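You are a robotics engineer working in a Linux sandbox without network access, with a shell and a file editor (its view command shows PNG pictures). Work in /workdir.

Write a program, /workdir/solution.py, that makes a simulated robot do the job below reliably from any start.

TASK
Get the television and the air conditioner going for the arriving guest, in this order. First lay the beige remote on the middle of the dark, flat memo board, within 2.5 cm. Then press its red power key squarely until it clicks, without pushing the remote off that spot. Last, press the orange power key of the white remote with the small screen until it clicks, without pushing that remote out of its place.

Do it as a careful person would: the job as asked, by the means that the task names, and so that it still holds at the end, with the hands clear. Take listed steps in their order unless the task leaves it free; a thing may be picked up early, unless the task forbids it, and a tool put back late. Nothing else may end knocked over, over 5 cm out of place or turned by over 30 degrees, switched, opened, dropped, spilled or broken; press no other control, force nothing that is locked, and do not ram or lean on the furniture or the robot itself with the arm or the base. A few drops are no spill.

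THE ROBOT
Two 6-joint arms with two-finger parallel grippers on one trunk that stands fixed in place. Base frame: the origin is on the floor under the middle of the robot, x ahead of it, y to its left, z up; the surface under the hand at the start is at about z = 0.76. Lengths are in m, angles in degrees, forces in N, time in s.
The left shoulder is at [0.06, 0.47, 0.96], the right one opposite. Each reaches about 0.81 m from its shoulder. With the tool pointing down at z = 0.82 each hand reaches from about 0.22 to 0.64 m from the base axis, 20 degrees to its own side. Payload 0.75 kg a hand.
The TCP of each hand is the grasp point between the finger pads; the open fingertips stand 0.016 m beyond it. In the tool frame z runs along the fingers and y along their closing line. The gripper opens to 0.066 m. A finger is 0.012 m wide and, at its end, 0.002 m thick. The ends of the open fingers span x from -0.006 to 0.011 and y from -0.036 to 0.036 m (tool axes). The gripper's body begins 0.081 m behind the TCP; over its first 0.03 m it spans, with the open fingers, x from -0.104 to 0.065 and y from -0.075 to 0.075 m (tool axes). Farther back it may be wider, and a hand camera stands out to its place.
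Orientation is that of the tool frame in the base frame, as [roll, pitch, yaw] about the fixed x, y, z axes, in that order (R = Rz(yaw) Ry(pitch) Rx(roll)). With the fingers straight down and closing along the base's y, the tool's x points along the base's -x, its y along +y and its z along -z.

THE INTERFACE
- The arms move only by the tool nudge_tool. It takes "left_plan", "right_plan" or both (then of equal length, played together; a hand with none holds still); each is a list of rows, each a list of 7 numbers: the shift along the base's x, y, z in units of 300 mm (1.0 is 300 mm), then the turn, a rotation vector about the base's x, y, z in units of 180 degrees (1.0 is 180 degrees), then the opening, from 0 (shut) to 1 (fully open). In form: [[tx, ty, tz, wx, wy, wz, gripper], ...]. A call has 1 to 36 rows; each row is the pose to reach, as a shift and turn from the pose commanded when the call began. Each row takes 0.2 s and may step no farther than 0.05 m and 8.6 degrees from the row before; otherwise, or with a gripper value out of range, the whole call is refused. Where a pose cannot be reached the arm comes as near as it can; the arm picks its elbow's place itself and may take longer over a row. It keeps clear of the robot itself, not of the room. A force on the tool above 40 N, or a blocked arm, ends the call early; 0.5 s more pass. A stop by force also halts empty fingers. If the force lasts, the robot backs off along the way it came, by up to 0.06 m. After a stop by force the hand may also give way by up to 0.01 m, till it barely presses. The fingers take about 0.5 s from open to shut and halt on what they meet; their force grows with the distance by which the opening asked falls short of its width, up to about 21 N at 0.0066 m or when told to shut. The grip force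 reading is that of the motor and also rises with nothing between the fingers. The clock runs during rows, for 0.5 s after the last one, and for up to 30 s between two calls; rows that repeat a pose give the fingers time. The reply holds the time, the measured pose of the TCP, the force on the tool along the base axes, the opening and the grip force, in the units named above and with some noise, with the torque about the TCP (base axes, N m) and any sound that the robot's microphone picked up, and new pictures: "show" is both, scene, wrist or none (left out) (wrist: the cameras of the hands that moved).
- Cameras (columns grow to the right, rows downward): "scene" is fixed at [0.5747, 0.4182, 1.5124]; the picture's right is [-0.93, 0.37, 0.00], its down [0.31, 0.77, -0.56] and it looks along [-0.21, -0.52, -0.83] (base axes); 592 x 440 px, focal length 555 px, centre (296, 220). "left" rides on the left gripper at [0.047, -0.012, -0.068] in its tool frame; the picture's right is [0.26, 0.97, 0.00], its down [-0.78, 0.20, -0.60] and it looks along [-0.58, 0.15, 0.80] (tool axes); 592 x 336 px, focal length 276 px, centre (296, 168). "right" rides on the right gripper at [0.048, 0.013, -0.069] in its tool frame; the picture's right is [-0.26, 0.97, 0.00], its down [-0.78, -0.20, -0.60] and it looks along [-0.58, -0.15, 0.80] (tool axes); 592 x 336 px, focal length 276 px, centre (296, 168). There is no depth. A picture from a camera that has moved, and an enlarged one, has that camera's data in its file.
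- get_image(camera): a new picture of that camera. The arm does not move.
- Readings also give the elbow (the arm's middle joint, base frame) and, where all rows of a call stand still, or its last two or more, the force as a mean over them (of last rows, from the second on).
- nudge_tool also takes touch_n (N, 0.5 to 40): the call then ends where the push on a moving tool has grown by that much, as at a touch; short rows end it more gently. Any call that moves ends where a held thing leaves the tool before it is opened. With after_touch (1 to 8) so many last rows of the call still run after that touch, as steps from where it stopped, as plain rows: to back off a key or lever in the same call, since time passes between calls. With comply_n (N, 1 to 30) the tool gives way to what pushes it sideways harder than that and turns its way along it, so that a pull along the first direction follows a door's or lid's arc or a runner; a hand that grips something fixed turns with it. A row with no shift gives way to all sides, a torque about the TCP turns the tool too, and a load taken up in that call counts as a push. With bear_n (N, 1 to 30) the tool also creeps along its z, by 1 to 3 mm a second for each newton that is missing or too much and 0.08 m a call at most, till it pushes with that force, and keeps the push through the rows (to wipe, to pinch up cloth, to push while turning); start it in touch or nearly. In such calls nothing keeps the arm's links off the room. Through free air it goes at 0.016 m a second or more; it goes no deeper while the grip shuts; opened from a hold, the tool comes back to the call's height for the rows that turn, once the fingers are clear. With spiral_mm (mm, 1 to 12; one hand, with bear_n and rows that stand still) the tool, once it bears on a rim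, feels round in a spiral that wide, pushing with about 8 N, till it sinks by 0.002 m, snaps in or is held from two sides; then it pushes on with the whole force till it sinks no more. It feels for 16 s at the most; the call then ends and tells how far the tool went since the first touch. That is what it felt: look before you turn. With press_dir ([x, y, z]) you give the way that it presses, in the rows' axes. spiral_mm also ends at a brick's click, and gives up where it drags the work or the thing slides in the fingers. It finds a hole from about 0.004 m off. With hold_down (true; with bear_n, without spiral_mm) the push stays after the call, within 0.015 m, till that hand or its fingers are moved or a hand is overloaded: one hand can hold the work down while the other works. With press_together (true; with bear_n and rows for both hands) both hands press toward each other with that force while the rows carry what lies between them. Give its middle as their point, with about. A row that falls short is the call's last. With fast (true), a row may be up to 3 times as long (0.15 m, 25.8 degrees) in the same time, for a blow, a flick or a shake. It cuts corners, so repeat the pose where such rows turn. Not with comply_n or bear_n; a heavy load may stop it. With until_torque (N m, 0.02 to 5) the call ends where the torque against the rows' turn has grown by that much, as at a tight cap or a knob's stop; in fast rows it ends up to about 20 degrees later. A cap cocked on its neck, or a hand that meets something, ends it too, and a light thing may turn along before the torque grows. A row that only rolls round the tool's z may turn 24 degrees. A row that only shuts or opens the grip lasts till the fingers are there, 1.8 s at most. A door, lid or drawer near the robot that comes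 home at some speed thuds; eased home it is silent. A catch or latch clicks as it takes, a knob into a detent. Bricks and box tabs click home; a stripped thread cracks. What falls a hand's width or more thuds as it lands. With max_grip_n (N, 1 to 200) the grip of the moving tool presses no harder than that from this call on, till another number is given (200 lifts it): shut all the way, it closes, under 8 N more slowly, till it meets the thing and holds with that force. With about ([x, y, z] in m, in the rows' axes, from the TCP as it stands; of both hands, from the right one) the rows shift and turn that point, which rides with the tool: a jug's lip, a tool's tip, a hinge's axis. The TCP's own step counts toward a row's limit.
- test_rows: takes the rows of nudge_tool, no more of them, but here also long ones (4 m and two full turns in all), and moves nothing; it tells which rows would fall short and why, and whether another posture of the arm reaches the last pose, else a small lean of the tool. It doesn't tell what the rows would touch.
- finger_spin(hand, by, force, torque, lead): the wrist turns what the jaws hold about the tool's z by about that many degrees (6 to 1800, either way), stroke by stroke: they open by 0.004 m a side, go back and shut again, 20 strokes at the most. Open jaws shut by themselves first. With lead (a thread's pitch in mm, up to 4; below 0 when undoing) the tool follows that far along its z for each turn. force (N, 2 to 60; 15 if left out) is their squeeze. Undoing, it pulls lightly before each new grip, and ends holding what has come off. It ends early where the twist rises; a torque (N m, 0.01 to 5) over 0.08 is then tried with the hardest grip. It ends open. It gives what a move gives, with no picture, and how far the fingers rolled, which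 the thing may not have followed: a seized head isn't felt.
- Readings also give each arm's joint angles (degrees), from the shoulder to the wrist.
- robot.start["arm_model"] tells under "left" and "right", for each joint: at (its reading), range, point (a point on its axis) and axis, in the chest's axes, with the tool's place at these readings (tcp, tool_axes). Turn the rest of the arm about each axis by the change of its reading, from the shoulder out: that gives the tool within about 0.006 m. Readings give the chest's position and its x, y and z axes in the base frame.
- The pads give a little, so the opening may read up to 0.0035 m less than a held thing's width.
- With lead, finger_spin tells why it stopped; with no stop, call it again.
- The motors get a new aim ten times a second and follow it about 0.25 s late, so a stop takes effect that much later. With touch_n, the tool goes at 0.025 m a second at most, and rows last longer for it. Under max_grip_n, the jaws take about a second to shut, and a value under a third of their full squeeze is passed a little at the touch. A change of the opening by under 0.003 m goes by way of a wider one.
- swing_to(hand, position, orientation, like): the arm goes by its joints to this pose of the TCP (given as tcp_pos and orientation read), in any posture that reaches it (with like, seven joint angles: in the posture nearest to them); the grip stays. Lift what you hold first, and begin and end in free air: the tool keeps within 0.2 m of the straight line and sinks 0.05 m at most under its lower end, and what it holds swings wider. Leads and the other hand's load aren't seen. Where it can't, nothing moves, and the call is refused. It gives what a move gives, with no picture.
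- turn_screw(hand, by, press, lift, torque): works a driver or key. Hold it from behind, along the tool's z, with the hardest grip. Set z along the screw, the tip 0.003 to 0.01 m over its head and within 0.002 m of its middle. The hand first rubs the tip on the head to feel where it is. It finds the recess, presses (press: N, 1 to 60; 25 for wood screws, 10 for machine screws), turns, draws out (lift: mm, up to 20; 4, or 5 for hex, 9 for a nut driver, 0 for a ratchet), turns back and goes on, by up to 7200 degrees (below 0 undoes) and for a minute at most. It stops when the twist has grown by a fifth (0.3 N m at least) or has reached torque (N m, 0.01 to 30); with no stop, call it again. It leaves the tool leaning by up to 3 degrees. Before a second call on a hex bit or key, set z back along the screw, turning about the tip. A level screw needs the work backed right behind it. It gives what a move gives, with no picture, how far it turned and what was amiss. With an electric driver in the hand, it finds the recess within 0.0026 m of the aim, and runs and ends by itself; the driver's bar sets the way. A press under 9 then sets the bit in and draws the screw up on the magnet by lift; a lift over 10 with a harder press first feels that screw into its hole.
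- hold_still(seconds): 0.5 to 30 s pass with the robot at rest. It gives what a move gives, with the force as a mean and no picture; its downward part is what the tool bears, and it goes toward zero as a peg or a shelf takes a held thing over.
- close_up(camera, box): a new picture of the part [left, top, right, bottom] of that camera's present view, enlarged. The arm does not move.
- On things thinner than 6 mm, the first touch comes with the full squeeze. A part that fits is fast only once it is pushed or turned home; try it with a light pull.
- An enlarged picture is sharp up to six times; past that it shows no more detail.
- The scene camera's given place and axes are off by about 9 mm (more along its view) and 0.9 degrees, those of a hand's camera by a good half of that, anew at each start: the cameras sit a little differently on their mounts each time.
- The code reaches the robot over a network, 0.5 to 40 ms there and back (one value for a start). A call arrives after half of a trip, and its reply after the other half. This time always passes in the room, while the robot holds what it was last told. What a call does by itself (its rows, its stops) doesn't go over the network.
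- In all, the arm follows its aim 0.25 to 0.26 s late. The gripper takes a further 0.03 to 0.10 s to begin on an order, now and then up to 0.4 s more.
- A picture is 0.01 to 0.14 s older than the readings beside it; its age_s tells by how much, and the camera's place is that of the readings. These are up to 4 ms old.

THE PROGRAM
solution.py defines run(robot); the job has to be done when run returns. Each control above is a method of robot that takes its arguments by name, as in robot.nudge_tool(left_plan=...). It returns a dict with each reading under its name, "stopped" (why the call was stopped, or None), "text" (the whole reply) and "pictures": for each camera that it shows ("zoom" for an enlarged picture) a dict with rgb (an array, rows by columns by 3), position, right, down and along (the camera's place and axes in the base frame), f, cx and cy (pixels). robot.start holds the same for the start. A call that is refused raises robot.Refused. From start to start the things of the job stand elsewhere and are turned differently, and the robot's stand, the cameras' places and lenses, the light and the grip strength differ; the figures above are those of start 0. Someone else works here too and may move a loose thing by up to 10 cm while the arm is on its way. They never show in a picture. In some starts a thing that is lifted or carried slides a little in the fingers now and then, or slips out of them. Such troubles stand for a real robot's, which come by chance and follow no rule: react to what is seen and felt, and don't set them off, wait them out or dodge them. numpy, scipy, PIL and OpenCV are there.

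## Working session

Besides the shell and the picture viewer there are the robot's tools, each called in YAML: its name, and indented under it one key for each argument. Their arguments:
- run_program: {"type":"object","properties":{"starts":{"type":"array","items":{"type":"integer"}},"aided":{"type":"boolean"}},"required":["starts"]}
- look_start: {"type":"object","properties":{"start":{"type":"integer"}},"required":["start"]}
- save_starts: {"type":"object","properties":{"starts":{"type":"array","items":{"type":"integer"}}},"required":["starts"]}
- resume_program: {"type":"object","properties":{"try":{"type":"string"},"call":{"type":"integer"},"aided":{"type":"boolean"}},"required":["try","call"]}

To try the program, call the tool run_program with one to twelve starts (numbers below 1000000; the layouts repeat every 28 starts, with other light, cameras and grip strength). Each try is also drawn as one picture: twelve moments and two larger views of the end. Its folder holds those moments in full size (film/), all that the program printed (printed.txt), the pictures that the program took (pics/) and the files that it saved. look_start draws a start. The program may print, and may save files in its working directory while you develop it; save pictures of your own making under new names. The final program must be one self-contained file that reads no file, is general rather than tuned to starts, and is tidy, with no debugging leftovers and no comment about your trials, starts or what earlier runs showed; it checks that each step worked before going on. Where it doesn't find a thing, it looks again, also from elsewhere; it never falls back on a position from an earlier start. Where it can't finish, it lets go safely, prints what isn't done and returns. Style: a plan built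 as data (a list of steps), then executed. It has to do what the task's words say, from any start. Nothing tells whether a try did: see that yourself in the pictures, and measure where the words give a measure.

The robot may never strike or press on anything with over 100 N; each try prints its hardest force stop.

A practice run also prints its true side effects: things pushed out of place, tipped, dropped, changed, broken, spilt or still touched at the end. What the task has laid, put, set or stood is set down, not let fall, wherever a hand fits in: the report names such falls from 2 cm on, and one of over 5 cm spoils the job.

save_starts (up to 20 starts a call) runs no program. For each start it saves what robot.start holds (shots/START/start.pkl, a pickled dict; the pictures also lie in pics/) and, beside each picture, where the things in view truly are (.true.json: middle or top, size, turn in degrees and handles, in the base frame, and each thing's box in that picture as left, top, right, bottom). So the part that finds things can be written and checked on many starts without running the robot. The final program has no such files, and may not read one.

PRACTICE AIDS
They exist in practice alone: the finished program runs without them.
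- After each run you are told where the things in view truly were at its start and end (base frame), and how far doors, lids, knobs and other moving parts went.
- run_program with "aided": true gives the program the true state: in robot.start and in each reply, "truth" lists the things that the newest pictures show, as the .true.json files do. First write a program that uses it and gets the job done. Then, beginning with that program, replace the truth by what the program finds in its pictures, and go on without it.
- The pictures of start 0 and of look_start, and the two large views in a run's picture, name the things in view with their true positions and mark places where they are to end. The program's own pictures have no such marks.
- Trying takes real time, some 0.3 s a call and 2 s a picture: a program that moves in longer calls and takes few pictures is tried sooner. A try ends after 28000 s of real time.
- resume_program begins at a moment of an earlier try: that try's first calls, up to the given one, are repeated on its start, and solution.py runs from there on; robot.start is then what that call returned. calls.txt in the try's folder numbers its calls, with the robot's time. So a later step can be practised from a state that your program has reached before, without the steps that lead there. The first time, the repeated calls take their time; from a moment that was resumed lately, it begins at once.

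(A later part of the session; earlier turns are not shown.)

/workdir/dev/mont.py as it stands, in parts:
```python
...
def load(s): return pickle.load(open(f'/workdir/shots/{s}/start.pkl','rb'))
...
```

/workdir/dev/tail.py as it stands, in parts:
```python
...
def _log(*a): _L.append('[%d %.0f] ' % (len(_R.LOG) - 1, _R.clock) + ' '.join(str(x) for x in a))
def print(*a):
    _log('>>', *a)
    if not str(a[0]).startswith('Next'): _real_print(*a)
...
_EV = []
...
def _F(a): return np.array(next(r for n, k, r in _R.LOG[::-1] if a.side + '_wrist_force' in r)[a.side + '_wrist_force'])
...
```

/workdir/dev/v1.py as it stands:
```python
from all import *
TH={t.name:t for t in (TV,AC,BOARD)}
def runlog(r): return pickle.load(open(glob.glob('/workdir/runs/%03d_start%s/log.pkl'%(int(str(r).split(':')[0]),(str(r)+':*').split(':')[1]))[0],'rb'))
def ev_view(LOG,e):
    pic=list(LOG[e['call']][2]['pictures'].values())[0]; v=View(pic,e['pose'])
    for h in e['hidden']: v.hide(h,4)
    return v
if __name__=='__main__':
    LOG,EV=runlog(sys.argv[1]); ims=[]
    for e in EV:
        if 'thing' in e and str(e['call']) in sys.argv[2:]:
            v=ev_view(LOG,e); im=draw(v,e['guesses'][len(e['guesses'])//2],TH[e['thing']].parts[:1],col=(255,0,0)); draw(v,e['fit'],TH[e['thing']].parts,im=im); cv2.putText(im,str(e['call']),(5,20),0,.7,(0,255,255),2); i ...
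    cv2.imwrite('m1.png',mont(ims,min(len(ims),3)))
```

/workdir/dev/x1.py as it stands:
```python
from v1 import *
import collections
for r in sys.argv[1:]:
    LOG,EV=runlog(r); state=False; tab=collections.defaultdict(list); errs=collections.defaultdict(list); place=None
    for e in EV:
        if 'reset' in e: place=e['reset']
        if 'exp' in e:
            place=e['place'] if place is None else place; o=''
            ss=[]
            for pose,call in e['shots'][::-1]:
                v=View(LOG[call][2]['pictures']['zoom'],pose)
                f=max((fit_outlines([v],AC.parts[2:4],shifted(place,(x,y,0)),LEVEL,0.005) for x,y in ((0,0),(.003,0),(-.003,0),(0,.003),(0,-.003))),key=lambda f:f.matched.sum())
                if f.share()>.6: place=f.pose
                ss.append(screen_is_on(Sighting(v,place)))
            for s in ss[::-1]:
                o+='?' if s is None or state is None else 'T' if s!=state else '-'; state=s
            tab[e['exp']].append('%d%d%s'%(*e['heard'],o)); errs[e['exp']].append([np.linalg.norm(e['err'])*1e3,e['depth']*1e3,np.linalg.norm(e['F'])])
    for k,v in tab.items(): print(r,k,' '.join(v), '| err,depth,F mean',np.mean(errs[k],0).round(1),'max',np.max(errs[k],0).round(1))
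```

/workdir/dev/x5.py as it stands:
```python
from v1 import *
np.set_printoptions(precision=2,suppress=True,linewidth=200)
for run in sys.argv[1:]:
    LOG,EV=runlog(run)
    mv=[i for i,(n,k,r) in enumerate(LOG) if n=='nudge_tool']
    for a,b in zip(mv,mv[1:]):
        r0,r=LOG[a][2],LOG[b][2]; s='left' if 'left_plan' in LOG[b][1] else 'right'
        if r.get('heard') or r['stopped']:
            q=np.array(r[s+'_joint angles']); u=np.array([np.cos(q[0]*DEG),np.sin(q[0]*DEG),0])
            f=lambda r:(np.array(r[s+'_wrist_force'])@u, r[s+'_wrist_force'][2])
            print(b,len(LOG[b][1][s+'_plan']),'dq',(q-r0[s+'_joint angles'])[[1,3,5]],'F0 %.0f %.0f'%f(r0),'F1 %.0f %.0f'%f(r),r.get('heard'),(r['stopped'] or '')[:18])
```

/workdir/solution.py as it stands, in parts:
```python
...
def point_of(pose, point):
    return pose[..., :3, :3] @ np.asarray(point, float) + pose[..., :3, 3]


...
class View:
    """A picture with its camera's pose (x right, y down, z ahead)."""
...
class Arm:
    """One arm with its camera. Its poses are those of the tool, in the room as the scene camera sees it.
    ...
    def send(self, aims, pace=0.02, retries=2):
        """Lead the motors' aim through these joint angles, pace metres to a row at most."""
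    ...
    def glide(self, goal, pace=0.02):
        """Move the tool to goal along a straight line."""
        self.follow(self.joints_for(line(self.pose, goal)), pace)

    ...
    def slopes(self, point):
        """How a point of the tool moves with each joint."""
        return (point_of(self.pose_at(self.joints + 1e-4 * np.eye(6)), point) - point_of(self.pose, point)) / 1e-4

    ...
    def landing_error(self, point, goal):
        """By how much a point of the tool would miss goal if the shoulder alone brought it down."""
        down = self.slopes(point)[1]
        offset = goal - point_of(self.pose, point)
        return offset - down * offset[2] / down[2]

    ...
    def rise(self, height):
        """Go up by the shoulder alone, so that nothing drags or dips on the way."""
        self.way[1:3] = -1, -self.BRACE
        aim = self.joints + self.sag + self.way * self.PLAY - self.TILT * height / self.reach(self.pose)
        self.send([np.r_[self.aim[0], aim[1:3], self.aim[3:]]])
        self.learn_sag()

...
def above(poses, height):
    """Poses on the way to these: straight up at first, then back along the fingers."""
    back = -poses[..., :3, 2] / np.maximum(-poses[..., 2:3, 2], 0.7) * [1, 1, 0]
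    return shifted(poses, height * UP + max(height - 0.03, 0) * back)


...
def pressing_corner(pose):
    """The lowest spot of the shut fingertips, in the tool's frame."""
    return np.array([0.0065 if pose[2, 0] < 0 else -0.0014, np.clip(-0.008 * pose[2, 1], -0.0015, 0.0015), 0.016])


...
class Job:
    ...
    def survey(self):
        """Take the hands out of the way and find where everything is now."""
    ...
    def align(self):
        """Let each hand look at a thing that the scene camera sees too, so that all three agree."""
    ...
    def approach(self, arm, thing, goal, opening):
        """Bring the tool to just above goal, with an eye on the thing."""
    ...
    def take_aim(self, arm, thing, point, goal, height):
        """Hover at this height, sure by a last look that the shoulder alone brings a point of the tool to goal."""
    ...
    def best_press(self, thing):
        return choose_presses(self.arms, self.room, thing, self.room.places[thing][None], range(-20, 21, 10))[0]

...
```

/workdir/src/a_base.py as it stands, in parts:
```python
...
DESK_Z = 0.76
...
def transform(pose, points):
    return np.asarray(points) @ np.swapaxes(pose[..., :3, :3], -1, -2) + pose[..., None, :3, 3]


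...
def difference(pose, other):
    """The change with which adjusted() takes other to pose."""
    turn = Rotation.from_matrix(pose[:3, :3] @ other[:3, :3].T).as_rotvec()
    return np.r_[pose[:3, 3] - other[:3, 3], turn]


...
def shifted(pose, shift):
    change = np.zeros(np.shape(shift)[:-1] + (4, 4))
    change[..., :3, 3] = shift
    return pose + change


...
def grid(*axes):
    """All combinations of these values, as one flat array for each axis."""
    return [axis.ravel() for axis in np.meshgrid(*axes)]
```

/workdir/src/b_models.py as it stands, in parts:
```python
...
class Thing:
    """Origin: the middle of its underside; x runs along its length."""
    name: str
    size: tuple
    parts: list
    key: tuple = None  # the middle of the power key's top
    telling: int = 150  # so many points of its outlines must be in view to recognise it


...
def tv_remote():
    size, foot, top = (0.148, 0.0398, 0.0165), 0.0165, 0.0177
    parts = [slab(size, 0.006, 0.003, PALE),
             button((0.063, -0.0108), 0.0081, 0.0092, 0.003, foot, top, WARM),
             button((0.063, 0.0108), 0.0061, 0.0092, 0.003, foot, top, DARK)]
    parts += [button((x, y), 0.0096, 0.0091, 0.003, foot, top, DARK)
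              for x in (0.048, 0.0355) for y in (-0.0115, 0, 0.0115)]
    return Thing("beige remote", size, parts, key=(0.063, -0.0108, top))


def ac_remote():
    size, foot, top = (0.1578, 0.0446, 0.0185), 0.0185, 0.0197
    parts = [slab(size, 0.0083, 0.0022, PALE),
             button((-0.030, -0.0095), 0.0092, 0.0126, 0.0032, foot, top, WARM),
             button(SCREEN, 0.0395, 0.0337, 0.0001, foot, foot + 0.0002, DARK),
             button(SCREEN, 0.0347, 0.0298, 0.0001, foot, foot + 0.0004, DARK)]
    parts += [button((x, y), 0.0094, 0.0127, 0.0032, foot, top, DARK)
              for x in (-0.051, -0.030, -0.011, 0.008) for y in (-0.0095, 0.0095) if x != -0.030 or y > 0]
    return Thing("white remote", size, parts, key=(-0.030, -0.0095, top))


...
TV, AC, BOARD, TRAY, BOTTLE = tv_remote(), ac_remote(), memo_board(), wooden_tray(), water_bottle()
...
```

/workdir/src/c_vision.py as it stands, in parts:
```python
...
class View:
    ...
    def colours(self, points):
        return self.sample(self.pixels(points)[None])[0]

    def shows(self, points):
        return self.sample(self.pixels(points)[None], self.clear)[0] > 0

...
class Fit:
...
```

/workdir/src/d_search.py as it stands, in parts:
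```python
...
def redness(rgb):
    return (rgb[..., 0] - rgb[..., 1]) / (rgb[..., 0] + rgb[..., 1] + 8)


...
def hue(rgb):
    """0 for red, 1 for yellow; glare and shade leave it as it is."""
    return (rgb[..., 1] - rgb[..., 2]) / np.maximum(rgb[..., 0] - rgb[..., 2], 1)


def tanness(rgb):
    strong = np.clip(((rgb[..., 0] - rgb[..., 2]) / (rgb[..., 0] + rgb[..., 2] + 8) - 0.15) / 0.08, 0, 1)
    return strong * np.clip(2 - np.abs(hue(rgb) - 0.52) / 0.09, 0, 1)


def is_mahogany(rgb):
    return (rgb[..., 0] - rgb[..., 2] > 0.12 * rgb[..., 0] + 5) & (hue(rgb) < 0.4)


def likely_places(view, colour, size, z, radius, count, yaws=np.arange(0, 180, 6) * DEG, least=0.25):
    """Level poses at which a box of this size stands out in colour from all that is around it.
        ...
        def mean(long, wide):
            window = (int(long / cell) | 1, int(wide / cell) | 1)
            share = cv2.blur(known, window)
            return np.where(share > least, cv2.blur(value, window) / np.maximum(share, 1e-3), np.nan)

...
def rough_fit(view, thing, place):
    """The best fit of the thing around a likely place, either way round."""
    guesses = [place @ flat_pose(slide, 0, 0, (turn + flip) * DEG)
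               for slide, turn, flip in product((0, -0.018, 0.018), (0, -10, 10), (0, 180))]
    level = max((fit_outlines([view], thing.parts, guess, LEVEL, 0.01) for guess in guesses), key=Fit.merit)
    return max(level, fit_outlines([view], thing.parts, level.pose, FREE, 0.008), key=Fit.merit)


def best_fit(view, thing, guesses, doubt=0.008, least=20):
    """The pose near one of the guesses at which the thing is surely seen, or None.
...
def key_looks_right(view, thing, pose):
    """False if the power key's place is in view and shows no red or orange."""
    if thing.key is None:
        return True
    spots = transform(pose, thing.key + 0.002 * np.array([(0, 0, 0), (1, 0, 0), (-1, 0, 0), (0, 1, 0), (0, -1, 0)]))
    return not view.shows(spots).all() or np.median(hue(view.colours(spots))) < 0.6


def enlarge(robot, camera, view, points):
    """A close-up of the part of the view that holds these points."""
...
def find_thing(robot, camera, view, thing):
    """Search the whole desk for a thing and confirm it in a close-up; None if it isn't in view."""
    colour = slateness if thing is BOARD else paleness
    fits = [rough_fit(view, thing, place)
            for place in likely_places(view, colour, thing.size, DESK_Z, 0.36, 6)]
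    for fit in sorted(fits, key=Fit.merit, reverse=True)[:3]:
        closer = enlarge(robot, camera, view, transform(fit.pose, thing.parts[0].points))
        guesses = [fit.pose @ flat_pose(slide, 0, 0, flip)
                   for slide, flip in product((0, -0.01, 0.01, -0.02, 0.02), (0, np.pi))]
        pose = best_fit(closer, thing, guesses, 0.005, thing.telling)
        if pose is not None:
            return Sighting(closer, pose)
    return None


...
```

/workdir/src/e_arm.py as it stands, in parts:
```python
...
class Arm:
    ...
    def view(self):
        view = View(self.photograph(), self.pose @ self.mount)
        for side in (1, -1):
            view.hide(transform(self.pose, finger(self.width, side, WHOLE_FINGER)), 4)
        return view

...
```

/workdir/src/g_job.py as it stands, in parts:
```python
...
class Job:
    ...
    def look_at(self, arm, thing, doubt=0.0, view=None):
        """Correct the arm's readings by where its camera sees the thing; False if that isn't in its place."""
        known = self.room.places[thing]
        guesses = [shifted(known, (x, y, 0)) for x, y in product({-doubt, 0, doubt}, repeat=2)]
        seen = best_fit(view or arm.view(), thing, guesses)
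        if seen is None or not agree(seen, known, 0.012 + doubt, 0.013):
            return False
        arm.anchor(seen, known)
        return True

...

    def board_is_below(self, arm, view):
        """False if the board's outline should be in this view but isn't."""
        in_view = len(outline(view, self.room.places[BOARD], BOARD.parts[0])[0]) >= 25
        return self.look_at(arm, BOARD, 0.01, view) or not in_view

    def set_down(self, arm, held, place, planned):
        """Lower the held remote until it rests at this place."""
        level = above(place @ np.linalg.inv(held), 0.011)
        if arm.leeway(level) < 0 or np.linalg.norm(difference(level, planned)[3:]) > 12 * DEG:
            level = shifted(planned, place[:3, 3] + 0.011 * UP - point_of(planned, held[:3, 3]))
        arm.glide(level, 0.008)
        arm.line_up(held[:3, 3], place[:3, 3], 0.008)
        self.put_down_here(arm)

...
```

```bash
cd /workdir && python3 - <<'E'
p='src/d_search.py'; s=open(p).read()
s=s.replace('''    fits = [rough_fit(view, thing, place)
            for place in likely_places(view, colour, thing.size, DESK_Z, 0.36, 6)]
''','''    fits = []
    for place in likely_places(view, colour, thing.size, DESK_Z, 0.36, 14):
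        if len(fits) < 4 or max(map(Fit.merit, fits)) < 0.75:
            fits.append(rough_fit(view, thing, place))
''')
open(p,'w').write(s)
p='src/g_job.py'; s=open(p).read()
s=s.replace('''        guesses = [shifted(known, (x, y, 0)) for x, y in product({-doubt, 0, doubt}, repeat=2)]
''','''        offsets = sorted(product(set(np.linspace(-doubt, doubt, 5)), repeat=2), key=np.linalg.norm)
        guesses = [shifted(known, (x, y, 0)) for x, y in offsets]
''')
a=s.index("    def board_is_below"); b=s.index("    def set_down")
s=s[:a]+'''    def board_is_below(self, arm, view):
        """Take bearings on the board, past the held remote; False if the view shows bare desk in its place."""
        if self.look_at(arm, BOARD, 0.022, view):
            return True
        top = np.transpose(grid(*(np.linspace(-0.45, 0.45, 12) * side for side in BOARD.size[:2]), BOARD.size[2]))
        spots = transform(self.room.places[BOARD], top)
        return np.sum(view.shows(spots) & is_mahogany(view.colours(spots))) <= 0.5 * np.sum(view.shows(spots))

'''+s[b:]
open(p,'w').write(s)
E
cd dev && cat > k1.py <<'E'
from v1 import *
import time
res={'beige remote':[],'white remote':[]}; ims=[]
for d in sorted(glob.glob('/workdir/runs/02[01]_*')):
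    LOG,EV=pickle.load(open(d+'/log.pkl','rb'))
    for e in EV:
        if 'thing' not in e: continue
        th=TH[e['thing']]; n=LOG[e['call']][0]
        if th.key is not None and e['ok']:
            v=ev_view(LOG,e); spots = transform(e['fit'], th.key + 0.002 * np.array([(0, 0, 0), (1, 0, 0), (-1, 0, 0), (0, 1, 0), (0, -1, 0)]))
            if v.shows(spots).all():
                c=v.colours(spots); res[th.name].append([np.median(hue(c)),np.median((c[:,0]-c[:,2])/(c[:,0]+c[:,2]+8)),np.median(redness(c)),np.median(c[:,0])])
        if n=='get_image' and len(e['guesses'])==9 and (th is BOARD or not e['ok']):
            v=ev_view(LOG,e); known=np.mean(e['guesses'],0); doubt=0.022 if th is BOARD else 0.012; t=time.time()
            gs=[shifted(known,(x,y,0)) for x,y in sorted(product(set(np.linspace(-doubt, doubt, 5)), repeat=2), key=np.linalg.norm)]
            p=best_fit(v,th,gs); o=''
            if th is BOARD:
                top = np.transpose(grid(*(np.linspace(-0.45, 0.45, 12) * side for side in BOARD.size[:2]), BOARD.size[2])); spots=transform(known,top)
                o='maho %d/%d'%(np.sum(v.shows(spots) & is_mahogany(v.colours(spots))),np.sum(v.shows(spots)))
            print(d[-11:],e['call'],th.name,e['ok'],'old',(difference(e['fit'],known)[:3]*1e3).round(),'new',None if p is None else (difference(p,known)*([1e3]*3+[57]*3)).round(),o,'%.1fs'%(time.time()-t))
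for k,v in res.items(): print(k,len(v),np.percentile(v,[0,1,5,50,95,99,100],axis=0).T)
E
python3 k1.py
```

```text
020_start29 90 memo board True old [ 3. -3. -4.] new [ 3. -3. -4.  0.  0. -1.] maho 5/16 0.2s
020_start30 93 memo board True old [-2.  2.  3.] new [-2.  2.  3. -0.  0.  0.] maho 0/20 0.2s
020_start32 46 memo board True old [3. 1. 2.] new [ 3.  1.  2. -0. -0. -1.] maho 0/33 0.2s
020_start33 47 memo board True old [ 1.  0. -2.] new [ 1.  0. -2. -0.  0.  0.] maho 0/37 0.2s
021_start35 49 memo board False old [-15. -12.  -0.] new [-17.  -7.  -0.  -0.  -0.   1.] maho 10/25 0.2s
021_start35 94 memo board False old [-9. -1.  0.] new [-18.  -4.  -0.  -0.  -0.   1.] maho 10/30 0.2s
021_start35 139 memo board False old [-8. -1.  0.] new [-18.  -5.  -0.   0.   0.   2.] maho 10/29 0.2s
021_start35 183 memo board False old [-10.  -0.  -5.] new [-18.  -4.  -0.  -0.  -0.   1.] maho 9/29 0.2s
021_start35 225 memo board False old [-10.   1.  -3.] new [-17.  -4.  -0.  -0.  -0.   1.] maho 10/28 0.2s
021_start35 268 memo board True old [-8. -1. -7.] new [-8. -1. -7. -0.  0.  0.] maho 9/30 0.2s
021_start36 88 memo board True old [2. 2. 1.] new [ 2.  2.  1.  0.  0. -0.] maho 0/35 0.2s
021_start37 128 memo board True old [-1.  4.  3.] new [-1.  4.  3.  0.  0. -0.] maho 0/33 0.2s
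021_start38 45 memo board True old [-1. -1. -3.] new [-1. -1. -3. -0. -0.  1.] maho 2/36 0.2s
021_start38 68 beige remote False old [16. -2. -1.] new [ 7.  4. -1. -1.  0. -0.]  0.7s
021_start38 70 beige remote False old [-2. 10. -1.] new [ 7.  5. -1. -1.  0. -0.]  0.7s
021_start38 96 beige remote False old [18. -1. -4.] new [ 7.  5. -1. -1.  0. -0.]  0.6s
021_start38 98 beige remote False old [18.  0. -3.] new [ 7.  6. -1. -1.  0.  0.]  0.7s
021_start39 46 memo board True old [ 7.  0. -2.] new [ 7.  0. -2. -0. -0. -0.] maho 0/17 0.2s
021_start40 47 memo board True old [ 4.  2. -2.] new [ 3.  2. -2.  0. -0. -0.] maho 0/13 0.2s
021_start41 89 memo board True old [4. 2. 1.] new [ 4.  2.  1.  0. -0. -0.] maho 0/23 0.2s
021_start42 49 memo board True old [ 4. -1.  0.] new [ 4. -1.  0.  0. -0.  0.] maho 0/23 0.2s
021_start43 47 memo board True old [ 5.  3. -0.] new [ 5.  4. -0.  0. -0. -0.] maho 0/29 0.2s
021_start45 54 memo board True old [6. 3. 0.] new [ 6.  3.  0.  0. -0. -0.] maho 0/14 0.2s
beige remote 269 [[  0.18   0.19   0.19   0.21   0.24   0.26   0.27]
 [  0.44   0.48   0.52   0.61   0.66   0.67   0.68]
 [  0.29   0.34   0.35   0.43   0.47   0.48   0.49]
 [117.89 133.56 149.85 222.66 253.68 254.86 254.88]]
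white remote 147 [[  0.38   0.38   0.4    0.46   0.51   0.53   0.56]
 [  0.28   0.3    0.35   0.4    0.45   0.48   0.48]
 [  0.11   0.13   0.15   0.18   0.23   0.24   0.25]
 [ 99.17 104.4  118.35 217.16 246.4  246.96 247.16]]
```

```bash
cd /workdir && python3 - <<'E'
p='src/d_search.py'; s=open(p).read()
s=s.replace('''def tanness(rgb):
    strong = np.clip(((rgb[..., 0] - rgb[..., 2]) / (rgb[..., 0] + rgb[..., 2] + 8) - 0.15) / 0.08, 0, 1)
''','''def warmth(rgb):
    return (rgb[..., 0] - rgb[..., 2]) / (rgb[..., 0] + rgb[..., 2] + 8)


def tanness(rgb):
    strong = np.clip((warmth(rgb) - 0.15) / 0.08, 0, 1)
''')
s=s.replace('''    """False if the power key's place is in view and shows no red or orange."""''','''    """False if the power key's place is in view and doesn't show the key's colour."""''')
s=s.replace('''    return not view.shows(spots).all() or np.median(hue(view.colours(spots))) < 0.6
''','''    colour = np.median(view.colours(spots), axis=0)
    return not view.shows(spots).all() or (warmth(colour) > 0.18 and abs(hue(colour) - thing.key_hue) < 0.2)
''')
open(p,'w').write(s)
p='src/b_models.py'; s=open(p).read()
s=s.replace('''    telling: int''','''    key_hue: float = None
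    telling: int''')
s=s.replace("key=(0.063, -0.0108, top))","key=(0.063, -0.0108, top), key_hue=0.22)").replace("key=(-0.030, -0.0095, top))","key=(-0.030, -0.0095, top), key_hue=0.46)")
open(p,'w').write(s)
E
cat > dev/tail_press.py <<'E'

_G = [0]
def _stroke(arm, point):
    sl = arm.slopes(point); w = -sl[1, :2] @ sl[4, :2] / (sl[4, :2] @ sl[4, :2])
    dq = arm.TILT + _G[0] * w * np.eye(6)[4]
    return dq, dq @ sl
def _le(arm, point, goal):
    down = _stroke(arm, point)[1]; offset = goal - point_of(arm.pose, point)
    return offset - down * offset[2] / down[2]
Arm.landing_error = _le
def _run(robot):
    job = Job(robot); job.survey(); job.align()
    thing = AC
    for _k in range(_ROUNDS):
        job.survey()
        cost, arm, tool = job.best_press(thing)
        corner, key = pressing_corner(tool), point_of(job.room.places[thing], thing.key)
        job.approach(arm, thing, tool, 0)
        scene = View(robot.start['pictures']['scene'], job.scene_pose)
        _shot = lambda: (enlarge(robot, 'scene', scene, transform(job.room.places[AC], AC.parts[0].points)).pose, len(robot.LOG) - 1)
        _EV.append(dict(call=0, reset=job.room.places[AC]))
        for strat in _STRATS * _N:
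            try:
                _G[0] = strat[0]
                job.take_aim(arm, thing, corner, key, 0.01)
                n0 = len(robot.LOG); h = point_of(arm.pose, corner)[2] - key[2]
                dq, down = _stroke(arm, corner)
                try: arm.send([arm.aim + dq * (h + strat[2]) / -down[2]], strat[1], 0)
                except Setback: pass
                err = arm.landing_error(corner, key); depth = point_of(arm.pose, corner)[2] - key[2]; F = _F(arm)
                n1 = len(robot.LOG)
                arm.rise(0.025)
                arm.glide(above(tool, 0.028))
                s2 = _shot()
                heard = [sum(str(r.get('heard')).count('click') for n, k, r in part) for part in (robot.LOG[n0:n1], robot.LOG[n1:])]
                _EV.append(dict(call=len(robot.LOG) - 1, exp=strat, heard=heard, shots=(s2,), place=job.room.places[AC], err=err, depth=depth, F=F))
                _log('EXP', strat, heard, 'h %.1f' % (h * 1e3), 'err', err[:2] * 1e3, 'depth %.1f' % (depth * 1e3), F)
            except Setback as e:
                _log('EXP aim failed', e); arm.rise(0.02); arm.glide(above(tool, 0.028)); job.look_at(arm, thing, 0.012)
    job.survey()
_ROUNDS = 2
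_N = 7
_STRATS = [(0, 0.002, 0.011), (1, 0.002, 0.011), (2, 0.002, 0.011)]
E
sed -i "s/ss.append(screen_is_on(Sighting(v,place)))/ss.append(screen_is_on(Sighting(v,place)) if f.share()>.75 else None)/" dev/x1.py
cat src/*.py dev/tail.py dev/tail_press.py > solution.py; python3 -c "import solution"; rm -rf __pycache__
```

```text
(no output)
```

run_program:
  starts: [28,31]
  aided: true

```text
start 28: the program crashed; ended at 345 s after 245 calls; force stops 0; side effects: ac remote was pushed out of place; picture: runs/022_start28/film.png
truly, at the start (base frame, m): TV remote middle [0.542, -0.139, 0.768], turned 90.0 degrees; memo board middle [0.561, 0.012, 0.764], turned -174.0 degrees; air conditioner power key middle [0.513, 0.213, 0.778], slid to -0.0 (shut 0.0, open 0.002); air conditioner remote middle [0.483, 0.204, 0.769], turned 89.0 degrees; lid middle [0.35, 0.22, 0.931], turned 70.0 degrees; lid middle [0.345, 0.29, 0.931], turned 85.0 degrees; water bottle middle [0.35, 0.22, 0.847], turned 70.0 degrees; lid middle [0.35, 0.36, 0.931], turned 100.0 degrees; water bottle middle [0.345, 0.29, 0.847], turned 85.0 degrees; night light middle [0.315, 0.06, 0.835], turned 90.0 degrees; water bottle middle [0.35, 0.36, 0.847], turned 100.0 degrees; cooler key middle [0.475, 0.195, 0.778], slid to -0.0 (shut 0.0, open 0.002); warmer key middle [0.475, 0.214, 0.778], slid to -0.0 (shut 0.0, open 0.002); lid middle [0.345, 0.43, 0.931], turned 115.0 degrees; fan speed key middle [0.494, 0.194, 0.778], slid to -0.0 (shut 0.0, open 0.002); swing key middle [0.494, 0.213, 0.778], slid to -0.0 (shut 0.0, open 0.002)
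truly, at the end (base frame, m): TV remote middle [0.542, -0.139, 0.768], turned 90.0 degrees; memo board middle [0.561, 0.012, 0.764], turned -174.0 degrees; TV power key middle [0.605, -0.15, 0.776], slid to -0.0 (shut 0.0, open 0.002); air conditioner remote middle [0.558, 0.161, 0.769], turned 84.0 degrees; mode key middle [0.587, 0.148, 0.778], slid to -0.0 (shut 0.0, open 0.002); fan speed key middle [0.568, 0.15, 0.778], slid to -0.0 (shut 0.0, open 0.002); cooler key middle [0.549, 0.152, 0.778], slid to -0.0 (shut 0.0, open 0.002); warmer key middle [0.551, 0.171, 0.778], slid to -0.0 (shut 0.0, open 0.002); slipper sleeve middle [0.676, 0.359, 0.769]; grey-edged slipper middle [0.674, 0.38, 0.776]; grey-edged slipper middle [0.676, 0.38, 0.764]; TV mute key middle [0.605, -0.129, 0.776], slid to -0.0 (shut 0.0, open 0.002); volume up key middle [0.59, -0.128, 0.776], slid to -0.0 (shut 0.0, open 0.002); volume down key middle [0.578, -0.128, 0.776], slid to -0.0 (shut 0.0, open 0.002); TV remote key 1 middle [0.557, -0.128, 0.776], slid to -0.0 (shut 0.0, open 0.002); TV menu key middle [0.59, -0.139, 0.776], slid to -0.0 (shut 0.0, open 0.002)
truly, parts that move: air conditioner power key slides from 0 (shut) to 2 (open) mm: -0 at the start, -0 to 1.5 on the way, -0 at the end; cooler key slides from 0 (shut) to 2 (open) mm: -0 at the start, -0 to -0 on the way, -0 at the end; warmer key slides from 0 (shut) to 2 (open) mm: -0 at the start, -0 to -0 on the way, -0 at the end; fan speed key slides from 0 (shut) to 2 (open) mm: -0 at the start, -0 to -0 on the way, -0 at the end; swing key slides from 0 (shut) to 2 (open) mm: -0 at the start, -0 to -0 on the way, -0 at the end; TV power key slides from 0 (shut) to 2 (open) mm: -0 at the start, -0 to -0 on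 the way, -0 at the end; TV remote key 1 slides from 0 (shut) to 2 (open) mm: -0 at the start, -0 to -0 on the way, -0 at the end; volume down key slides from 0 (shut) to 2 (open) mm: -0 at the start, -0 to -0 on the way, -0 at the end
Traceback (most recent call last):
  File "solution.py", line 1548, in run
    try: _run(_R)
         ~~~~^^^^
  File "solution.py", line 1569, in _run
    job.approach(arm, thing, tool, 0)
    ~~~~~~~~~~~~^^^^^^^^^^^^^^^^^^^^^
  File "solution.py", line 1503, in new
    t = _tm.process_time(); r = old(*a, **k); after(r, _tm.process_time() - t, *a, **k); return r
                                ~~~^^^^^^^^^
  File "solution.py", line 1267, in approach
    self.require_sight(arm, thing, doubt)
    ~~~~~~~~~~~~~~~~~~^^^^^^^^^^^^^^^^^^^
  File "solution.py", line 1255, in require_sight
    raise Setback(f"the {thing.name} isn't where it was")
<run_path>.Setback: the white remote isn't where it was

start 31: the program crashed; ended at 253 s after 204 calls; force stops 1, the hardest at 48 N; side effects: water tipped; water tipped; water tipped; water tipped; water was pushed out of place; tea tin was pushed out of place; picture: runs/022_start31/film.png
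truly, at the start (base frame, m): TV remote middle [0.442, -0.185, 0.768], turned 90.0 degrees; memo board middle [0.424, -0.035, 0.764], turned 179.0 degrees; TV power key middle [0.505, -0.196, 0.776], slid to -0.0 (shut 0.0, open 0.002); air conditioner power key middle [0.543, 0.091, 0.778], slid to -0.0 (shut 0.0, open 0.002); air conditioner remote middle [0.573, 0.081, 0.769], turned -125.0 degrees; lid middle [0.35, 0.17, 0.931], turned 70.0 degrees; lid middle [0.345, 0.24, 0.931], turned 85.0 degrees; water bottle middle [0.35, 0.17, 0.847], turned 70.0 degrees; night light middle [0.315, 0.01, 0.835], turned 90.0 degrees; lid middle [0.35, 0.31, 0.931], turned 100.0 degrees; water bottle middle [0.345, 0.24, 0.847], turned 85.0 degrees; TV remote key 9 middle [0.423, -0.197, 0.776], slid to -0.0 (shut 0.0, open 0.002); TV remote key 6 middle [0.44, -0.197, 0.776], slid to -0.0 (shut 0.0, open 0.002); TV remote key 3 middle [0.457, -0.197, 0.776], slid to -0.0 (shut 0.0, open 0.002); TV remote key 8 middle [0.423, -0.185, 0.776], slid to -0.0 (shut 0.0, open 0.002); TV remote key 5 middle [0.44, -0.185, 0.776], slid to -0.0 (shut 0.0, open 0.002)
truly, at the end (base frame, m): TV remote middle [0.442, -0.185, 0.768], turned 90.0 degrees; memo board middle [0.424, -0.035, 0.764], turned 179.0 degrees; air conditioner power key middle [0.571, 0.071, 0.778], slid to -0.0 (shut 0.0, open 0.002); air conditioner remote middle [0.601, 0.061, 0.769], turned -125.0 degrees; water bottle middle [0.327, 0.207, 0.842], turned 103.0 degrees; water bottle middle [0.326, 0.321, 0.806], turned 26.0 degrees; slipper sleeve middle [0.507, 0.332, 0.774]; water bottle middle [0.431, 0.398, 0.79], turned 139.0 degrees; plain slipper middle [0.508, 0.342, 0.782]; water bottle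 middle [0.365, 0.4, 0.85], turned 110.0 degrees; plain slipper middle [0.512, 0.341, 0.764]; sleep key middle [0.565, 0.098, 0.778], slid to -0.0 (shut 0.0, open 0.002); display light key middle [0.554, 0.083, 0.778], slid to -0.0 (shut 0.0, open 0.002); night light middle [0.315, 0.01, 0.835], turned 90.0 degrees; mode key middle [0.582, 0.086, 0.778], slid to -0.0 (shut 0.0, open 0.002); fan speed key middle [0.598, 0.076, 0.778], slid to -0.0 (shut 0.0, open 0.002)
truly, parts that move: TV power key slides from 0 (shut) to 2 (open) mm: -0 at the start, -0 to -0 on the way, -0 at the end; air conditioner power key slides from 0 (shut) to 2 (open) mm: -0 at the start, -0 to 1.5 on the way, -0 at the end; TV remote key 9 slides from 0 (shut) to 2 (open) mm: -0 at the start, -0 to -0 on the way, -0 at the end; TV remote key 6 slides from 0 (shut) to 2 (open) mm: -0 at the start, -0 to -0 on the way, -0 at the end; TV remote key 3 slides from 0 (shut) to 2 (open) mm: -0 at the start, -0 to -0 on the way, -0 at the end; TV remote key 8 slides from 0 (shut) to 2 (open) mm: -0 at the start, -0 to -0 on the way, -0 at the end; TV remote key 5 slides from 0 (shut) to 2 (open) mm: -0 at the start, -0 to -0 on the way, -0 at the end; display light key slides from 0 (shut) to 2 (open) mm: -0 at the start, -0 to -0 on the way, -0 at the end
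Traceback (most recent call last):
  File "solution.py", line 1576, in _run
    job.take_aim(arm, thing, corner, key, 0.01)
    ~~~~~~~~~~~~^^^^^^^^^^^^^^^^^^^^^^^^^^^^^^^
  File "solution.py", line 1274, in take_aim
    self.require_sight(arm, thing)
    ~~~~~~~~~~~~~~~~~~^^^^^^^^^^^^
  File "solution.py", line 1255, in require_sight
    raise Setback(f"the {thing.name} isn't where it was")
<run_path>.Setback: the white remote isn't where it was

During handling of the above exception, another exception occurred:

Traceback (most recent call last):
  File "solution.py", line 1548, in run
    try: _run(_R)
         ~~~~^^^^
  File "solution.py", line 1590, in _run
    _log('EXP aim failed', e); arm.rise(0.02); arm.glide(above(tool, 0.028)); job.look_at(arm, thing, 0.012)
                                               ~~~~~~~~~^^^^^^^^^^^^^^^^^^^^
  File "solution.py", line 1503, in new
    t = _tm.process_time(); r = old(*a, **k); after(r, _tm.process_time() - t, *a, **k); return r
                                ~~~^^^^^^^^^
  File "solution.py", line 764, in glide
    self.follow(self.joints_for(line(self.pose, goal)), pace)
    ~~~~~~~~~~~^^^^^^^^^^^^^^^^^^^^^^^^^^^^^^^^^^^^^^^^^^^^^^
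  File "solution.py", line 756, in follow
    self.send(aims, pace)
    ~~~~~~~~~^^^^^^^^^^^^
  File "solution.py", line 745, in send
    raise Setback(f"the {self.side} arm was stopped: {reply['stopped']}")
<run_path>.Setback: the left arm was stopped: stopped in row 7 (left hand): the force on the tool passed its limit at 48 N (the readings are from after the stop); the commanded pose is now the measured one
```

```bash
cd /workdir/dev && python3 x1.py 22:28 22:31 | sort -k2,3; grep -h "stopped\|failed" ../runs/022_start*/log.txt | cut -c1-130 | head -20
```

```text
22:28 (0, 0.002, 0.011) 10T 10- | err,depth,F mean [ 1.  -1.  13.3] max [ 1.  -1.  13.4]
22:31 (0, 0.002, 0.011) 20T 10? 12? | err,depth,F mean [ 1.8 -0.2 21.3] max [ 2.4  0.9 27.8]
22:28 (1, 0.002, 0.011) 10T 10- 10- 10- 10- 10T 20- | err,depth,F mean [ 3.1 -1.2 20.6] max [ 4.5 -1.  26. ]
22:31 (1, 0.002, 0.011) 10T 21? 10? 00? 10? | err,depth,F mean [ 1.9  0.4 17.7] max [ 3.9  4.2 26.7]
22:28 (2, 0.002, 0.011) 10T 20- 20- 10- 30T 10T 30T | err,depth,F mean [ 4.5 -1.1 14.1] max [ 6.2 -0.8 16.5]
22:31 (2, 0.002, 0.011) 40? 10? 22? | err,depth,F mean [ 4.9 -0.9 19.2] max [ 6.8 -0.9 22.9]
[61 106] EXP aim failed the white remote isn't where it was
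[89 141] EXP aim failed the white remote isn't where it was
[151 216] EXP aim failed the white remote isn't where it was
[179 251] EXP aim failed the white remote isn't where it was
[210 288] EXP aim failed the white remote isn't where it was
[62 104] EXP aim failed the white remote isn't where it was
[120 167] EXP aim failed the left hand doesn't settle over the white remote
[127 175] EXP aim failed the white remote isn't where it was
[147 200] EXP aim failed the white remote isn't where it was
[166 219] EXP aim failed the left hand doesn't settle over the white remote
[180 232] EXP aim failed the left hand doesn't settle over the white remote
[187 235] EXP aim failed the left hand doesn't settle over the white remote
[194 239] EXP aim failed the left hand doesn't settle over the white remote
[198 244] EXP aim failed the white remote isn't where it was
[202 249] EXP aim failed the white remote isn't where it was
[204 253]    HEARD/STOP thud stopped in row 7 (left hand): the force on the tool passed its limit at 48 N (the readings are from a
    _log('EXP aim failed', e); arm.rise(0.02); arm.glide(above(tool, 0.028)); job.look_at(arm, thing, 0.012)
    raise Setback(f"the {self.side} arm was stopped: {reply['stopped']}")
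<run_path>.Setback: the left arm was stopped: stopped in row 7 (left hand): the force on the tool passed its limit at 48 N (the re
```

```bash
cd /workdir/dev; sed -n '/^\[17[5-9] /p;/^\[18[0-9] /p;/^\[19[0-9] /p;/^\[20[0-4] /p' ../runs/022_start31/log.txt | grep -v "fit white" | cut -c1-150 | head -60; python3 x5.py 17:28 17:31 | awk '$2==3' | sed 's/dq \[.*\]//' | tr -s ' ' | cut -c1-50 | paste - - - 
```

```text
[175 232]   glide err [-16.3  13.  -22.4   1.1   1.8   0.2] F [ 3.4 -3.2 -6.4]
[176 232] EXP (0, 0.002, 0.011) [1, 2] h 10.0 err [-0.2 -2.4] depth 0.9 [-20.3  16.6   3.2]
[176 232]   lineup [ 16.9 -13.3   0. ] h 5.7 of 16
[177 232]   anchor left [ 1.4  0.1  1.4 -0.8 -1.9 -0.3] shift [-24.7  17.1   2.2] bias [-5.2  5.1  4.4]
[177 232]   lineup [ 17.6 -12.6   0. ] h 6.2 of 12
[178 232]   anchor left [-0.  -0.   0.1 -0.  -0.1 -0. ] shift [-24.6  17.1   2.3] bias [-5.2  5.2  4.4]
[178 232]   lineup [ 17.5 -12.6   0. ] h 6.2 of 10
[179 232]   anchor left [-0.  -0.  -0.  -0.1  0.  -0. ] shift [-24.7  17.1   2.3] bias [-5.1  5.2  4.4]
[179 232]   lineup [ 17.5 -12.6   0. ] h 6.2 of 10
[180 232]   anchor left [-0.  -0.  -0.1 -0.   0.  -0. ] shift [-24.7  17.    2.3] bias [-5.1  5.1  4.4]
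[180 232] EXP aim failed the left hand doesn't settle over the white remote
[181 233]   rise [540.   84.7 851.4]
[182 235]   glide err [-17.   14.6 -24.2   1.6   1.8  -0.1] F [ 23.  -18.1  -4. ]
[183 235]   anchor left [ 0.2 -1.   2.  -1.  -1.  -0.5] shift [-24.4  17.    1.5] bias [-4.1  6.1  5. ]
[183 235]   lineup [ 16.8 -14.7   0. ] h 3.2 of 16
[184 235]   anchor left [ 0.1  0.   0.1 -0.1 -0.1  0. ] shift [-24.4  16.9   1.5] bias [-4.   6.2  5. ]
[184 235]   lineup [ 16.9 -14.6   0. ] h 3.2 of 12
[185 235]   anchor left [ 0.  0. -0.  0.  0.  0.] shift [-24.4  17.    1.5] bias [-4.   6.2  4.9]
[185 235]   lineup [ 16.9 -14.6   0. ] h 3.2 of 10
[186 235]   anchor left [ 0.  0. -0.  0.  0.  0.] shift [-24.4  17.    1.5] bias [-4.   6.2  4.9]
[186 235]   lineup [ 16.9 -14.6   0. ] h 3.2 of 10
[187 235]   anchor left [ 0.  0.  0.  0. -0.  0.] shift [-24.4  17.    1.5] bias [-4.   6.2  4.9]
[187 235] EXP aim failed the left hand doesn't settle over the white remote
[188 238]   rise [537.8  87.5 842.3]
[189 239]   glide err [-25.3  19.9 -28.7   1.3   2.2  -0.8] F [ 21.3 -18.5  -4.8]
[190 239]   anchor left [-0.8 -1.3 -0.2 -0.   0.  -0.5] shift [-23.9  17.8   1.7] bias [-4.1  6.2  5.4]
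[190 239]   lineup [ 25.3 -21.    0. ] h -0.4 of 16
[191 239]   anchor left [ 0.  -0.  -0.1 -0.   0.   0. ] shift [-23.9  17.8   1.8] bias [-4.   6.2  5.4]
[191 239]   lineup [ 25.4 -21.    0. ] h -0.2 of 12
[192 239]   anchor left [-0. -0. -0. -0.  0. -0.] shift [-23.9  17.8   1.8] bias [-4.   6.2  5.4]
[192 239]   lineup [ 25.4 -21.    0. ] h -0.2 of 10
[193 239]   anchor left [-0. -0. -0. -0.  0. -0.] shift [-23.9  17.8   1.8] bias [-4.   6.2  5.4]
[193 239]   lineup [ 25.4 -21.    0. ] h -0.2 of 10
[194 239]   anchor left [ 0. -0. -0. -0.  0.  0.] shift [-23.9  17.8   1.8] bias [-4.   6.2  5.4]
[194 239] EXP aim failed the left hand doesn't settle over the white remote
[195 242]   rise [530.6  95.6 841. ]
[196 244]   glide err [-58.   47.3 -26.2   0.9   1.5   0. ] F [ 17.5 -14.9  -5.9]
[197 244]   NOT SEEN white remote
[197 244]   lineup [ 58.5 -47.5   0. ] h 1.9 of 16
[198 244]   NOT SEEN white remote
[198 244] EXP aim failed the white remote isn't where it was
[199 246]   rise [496.3 121.4 841.7]
[200 249]   glide err [-157.9  128.6  -21.9   -1.6    0.7   -0. ] F [ 24.  -14.7  -7. ]
[201 249]   NOT SEEN white remote
[201 249]   lineup [ 156.  -125.9    0. ] h 6.1 of 16
[202 249]   NOT SEEN white remote
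[202 249] EXP aim failed the white remote isn't where it was
[203 251]   rise [390.1 203.8 835.9]
[204 253]    HEARD/STOP thud stopped in row 7 (left hand): the force on the tool passed its limit at 48 N (the readings are from after the stop); the 
[204 253] Traceback (most recent call last):
43 3 F0 4 4 F1 -3 15 click 	57 3 F0 -5 3 F1 -11 15 click 	73 3 F0 0 4 F1 3 1 click, click, click, click stop
86 3 F0 -6 2 F1 2 2 click stopped in row 3 (	102 3 F0 0 4 F1 1 12 click 	115 3 F0 -1 4 F1 2 14 click 
133 3 F0 2 4 F1 6 14 click 	145 3 F0 -1 5 F1 -11 12 click 	159 3 F0 3 4 F1 -2 11 click 
172 3 F0 -5 2 F1 2 12 click 	186 3 F0 3 5 F1 -2 11 click 	200 3 F0 -7 3 F1 1 15 click 
214 3 F0 -1 4 F1 -8 12 click 	228 3 F0 -4 3 F1 -3 11 click 	259 3 F0 3 4 F1 1 14 click 
273 3 F0 -2 2 F1 -3 15 click 	288 3 F0 2 5 F1 5 16 click 	302 3 F0 -4 4 F1 0 11 click 
323 3 F0 -1 4 F1 -4 13 click 	336 3 F0 -7 2 F1 -3 13 click 	356 3 F0 1 5 F1 6 14 click 
371 3 F0 -4 2 F1 2 1 click stopped in row 3 (	386 3 F0 -1 5 F1 -0 14 click 	398 3 F0 -7 3 F1 -4 12 click, click 
413 3 F0 -5 4 F1 -5 12 click 	428 3 F0 1 6 F1 4 16 click 	445 3 F0 2 5 F1 -0 16 click 
460 3 F0 -1 3 F1 -8 15 click 	41 3 F0 -3 1 F1 -4 8 click 	55 3 F0 -3 2 F1 1 12 click, click 
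73 3 F0 -3 1 F1 2 10 click 	85 3 F0 -1 4 F1 -4 10 click 	100 3 F0 -0 3 F1 -0 11 click 
118 3 F0 -4 3 F1 2 11 click 	133 3 F0 1 4 F1 -5 11 click 	147 3 F0 1 5 F1 -2 11 click, click 
163 3 F0 1 3 F1 -4 6 click 	175 3 F0 -2 3 F1 -1 11 click 	189 3 F0 1 4 F1 2 1 click, click, click, click sto
202 3 F0 -5 3 F1 -2 10 click 	217 3 F0 2 4 F1 -3 6 click 	229 3 F0 -5 3 F1 0 10 click 
261 3 F0 -1 2 F1 0 11 click 	274 3 F0 1 4 F1 1 12 click 	293 3 F0 1 4 F1 1 12 click 
308 3 F0 -1 5 F1 -2 10 click 	322 3 F0 -2 4 F1 2 1 click stopped in row 3 (	335 3 F0 -3 3 F1 -2 8 click 
351 3 F0 1 5 F1 -2 10 click 	363 3 F0 -1 3 F1 -2 12 click 	382 3 F0 -1 5 F1 1 10 click 
395 3 F0 -4 4 F1 -2 12 click 	415 3 F0 -1 4 F1 -0 11 click 	429 3 F0 -0 3 F1 -2 11 click 
448 3 F0 -2 2 F1 -1 10 click 	460 3 F0 -2 3 F1 -2 11 click 	
```

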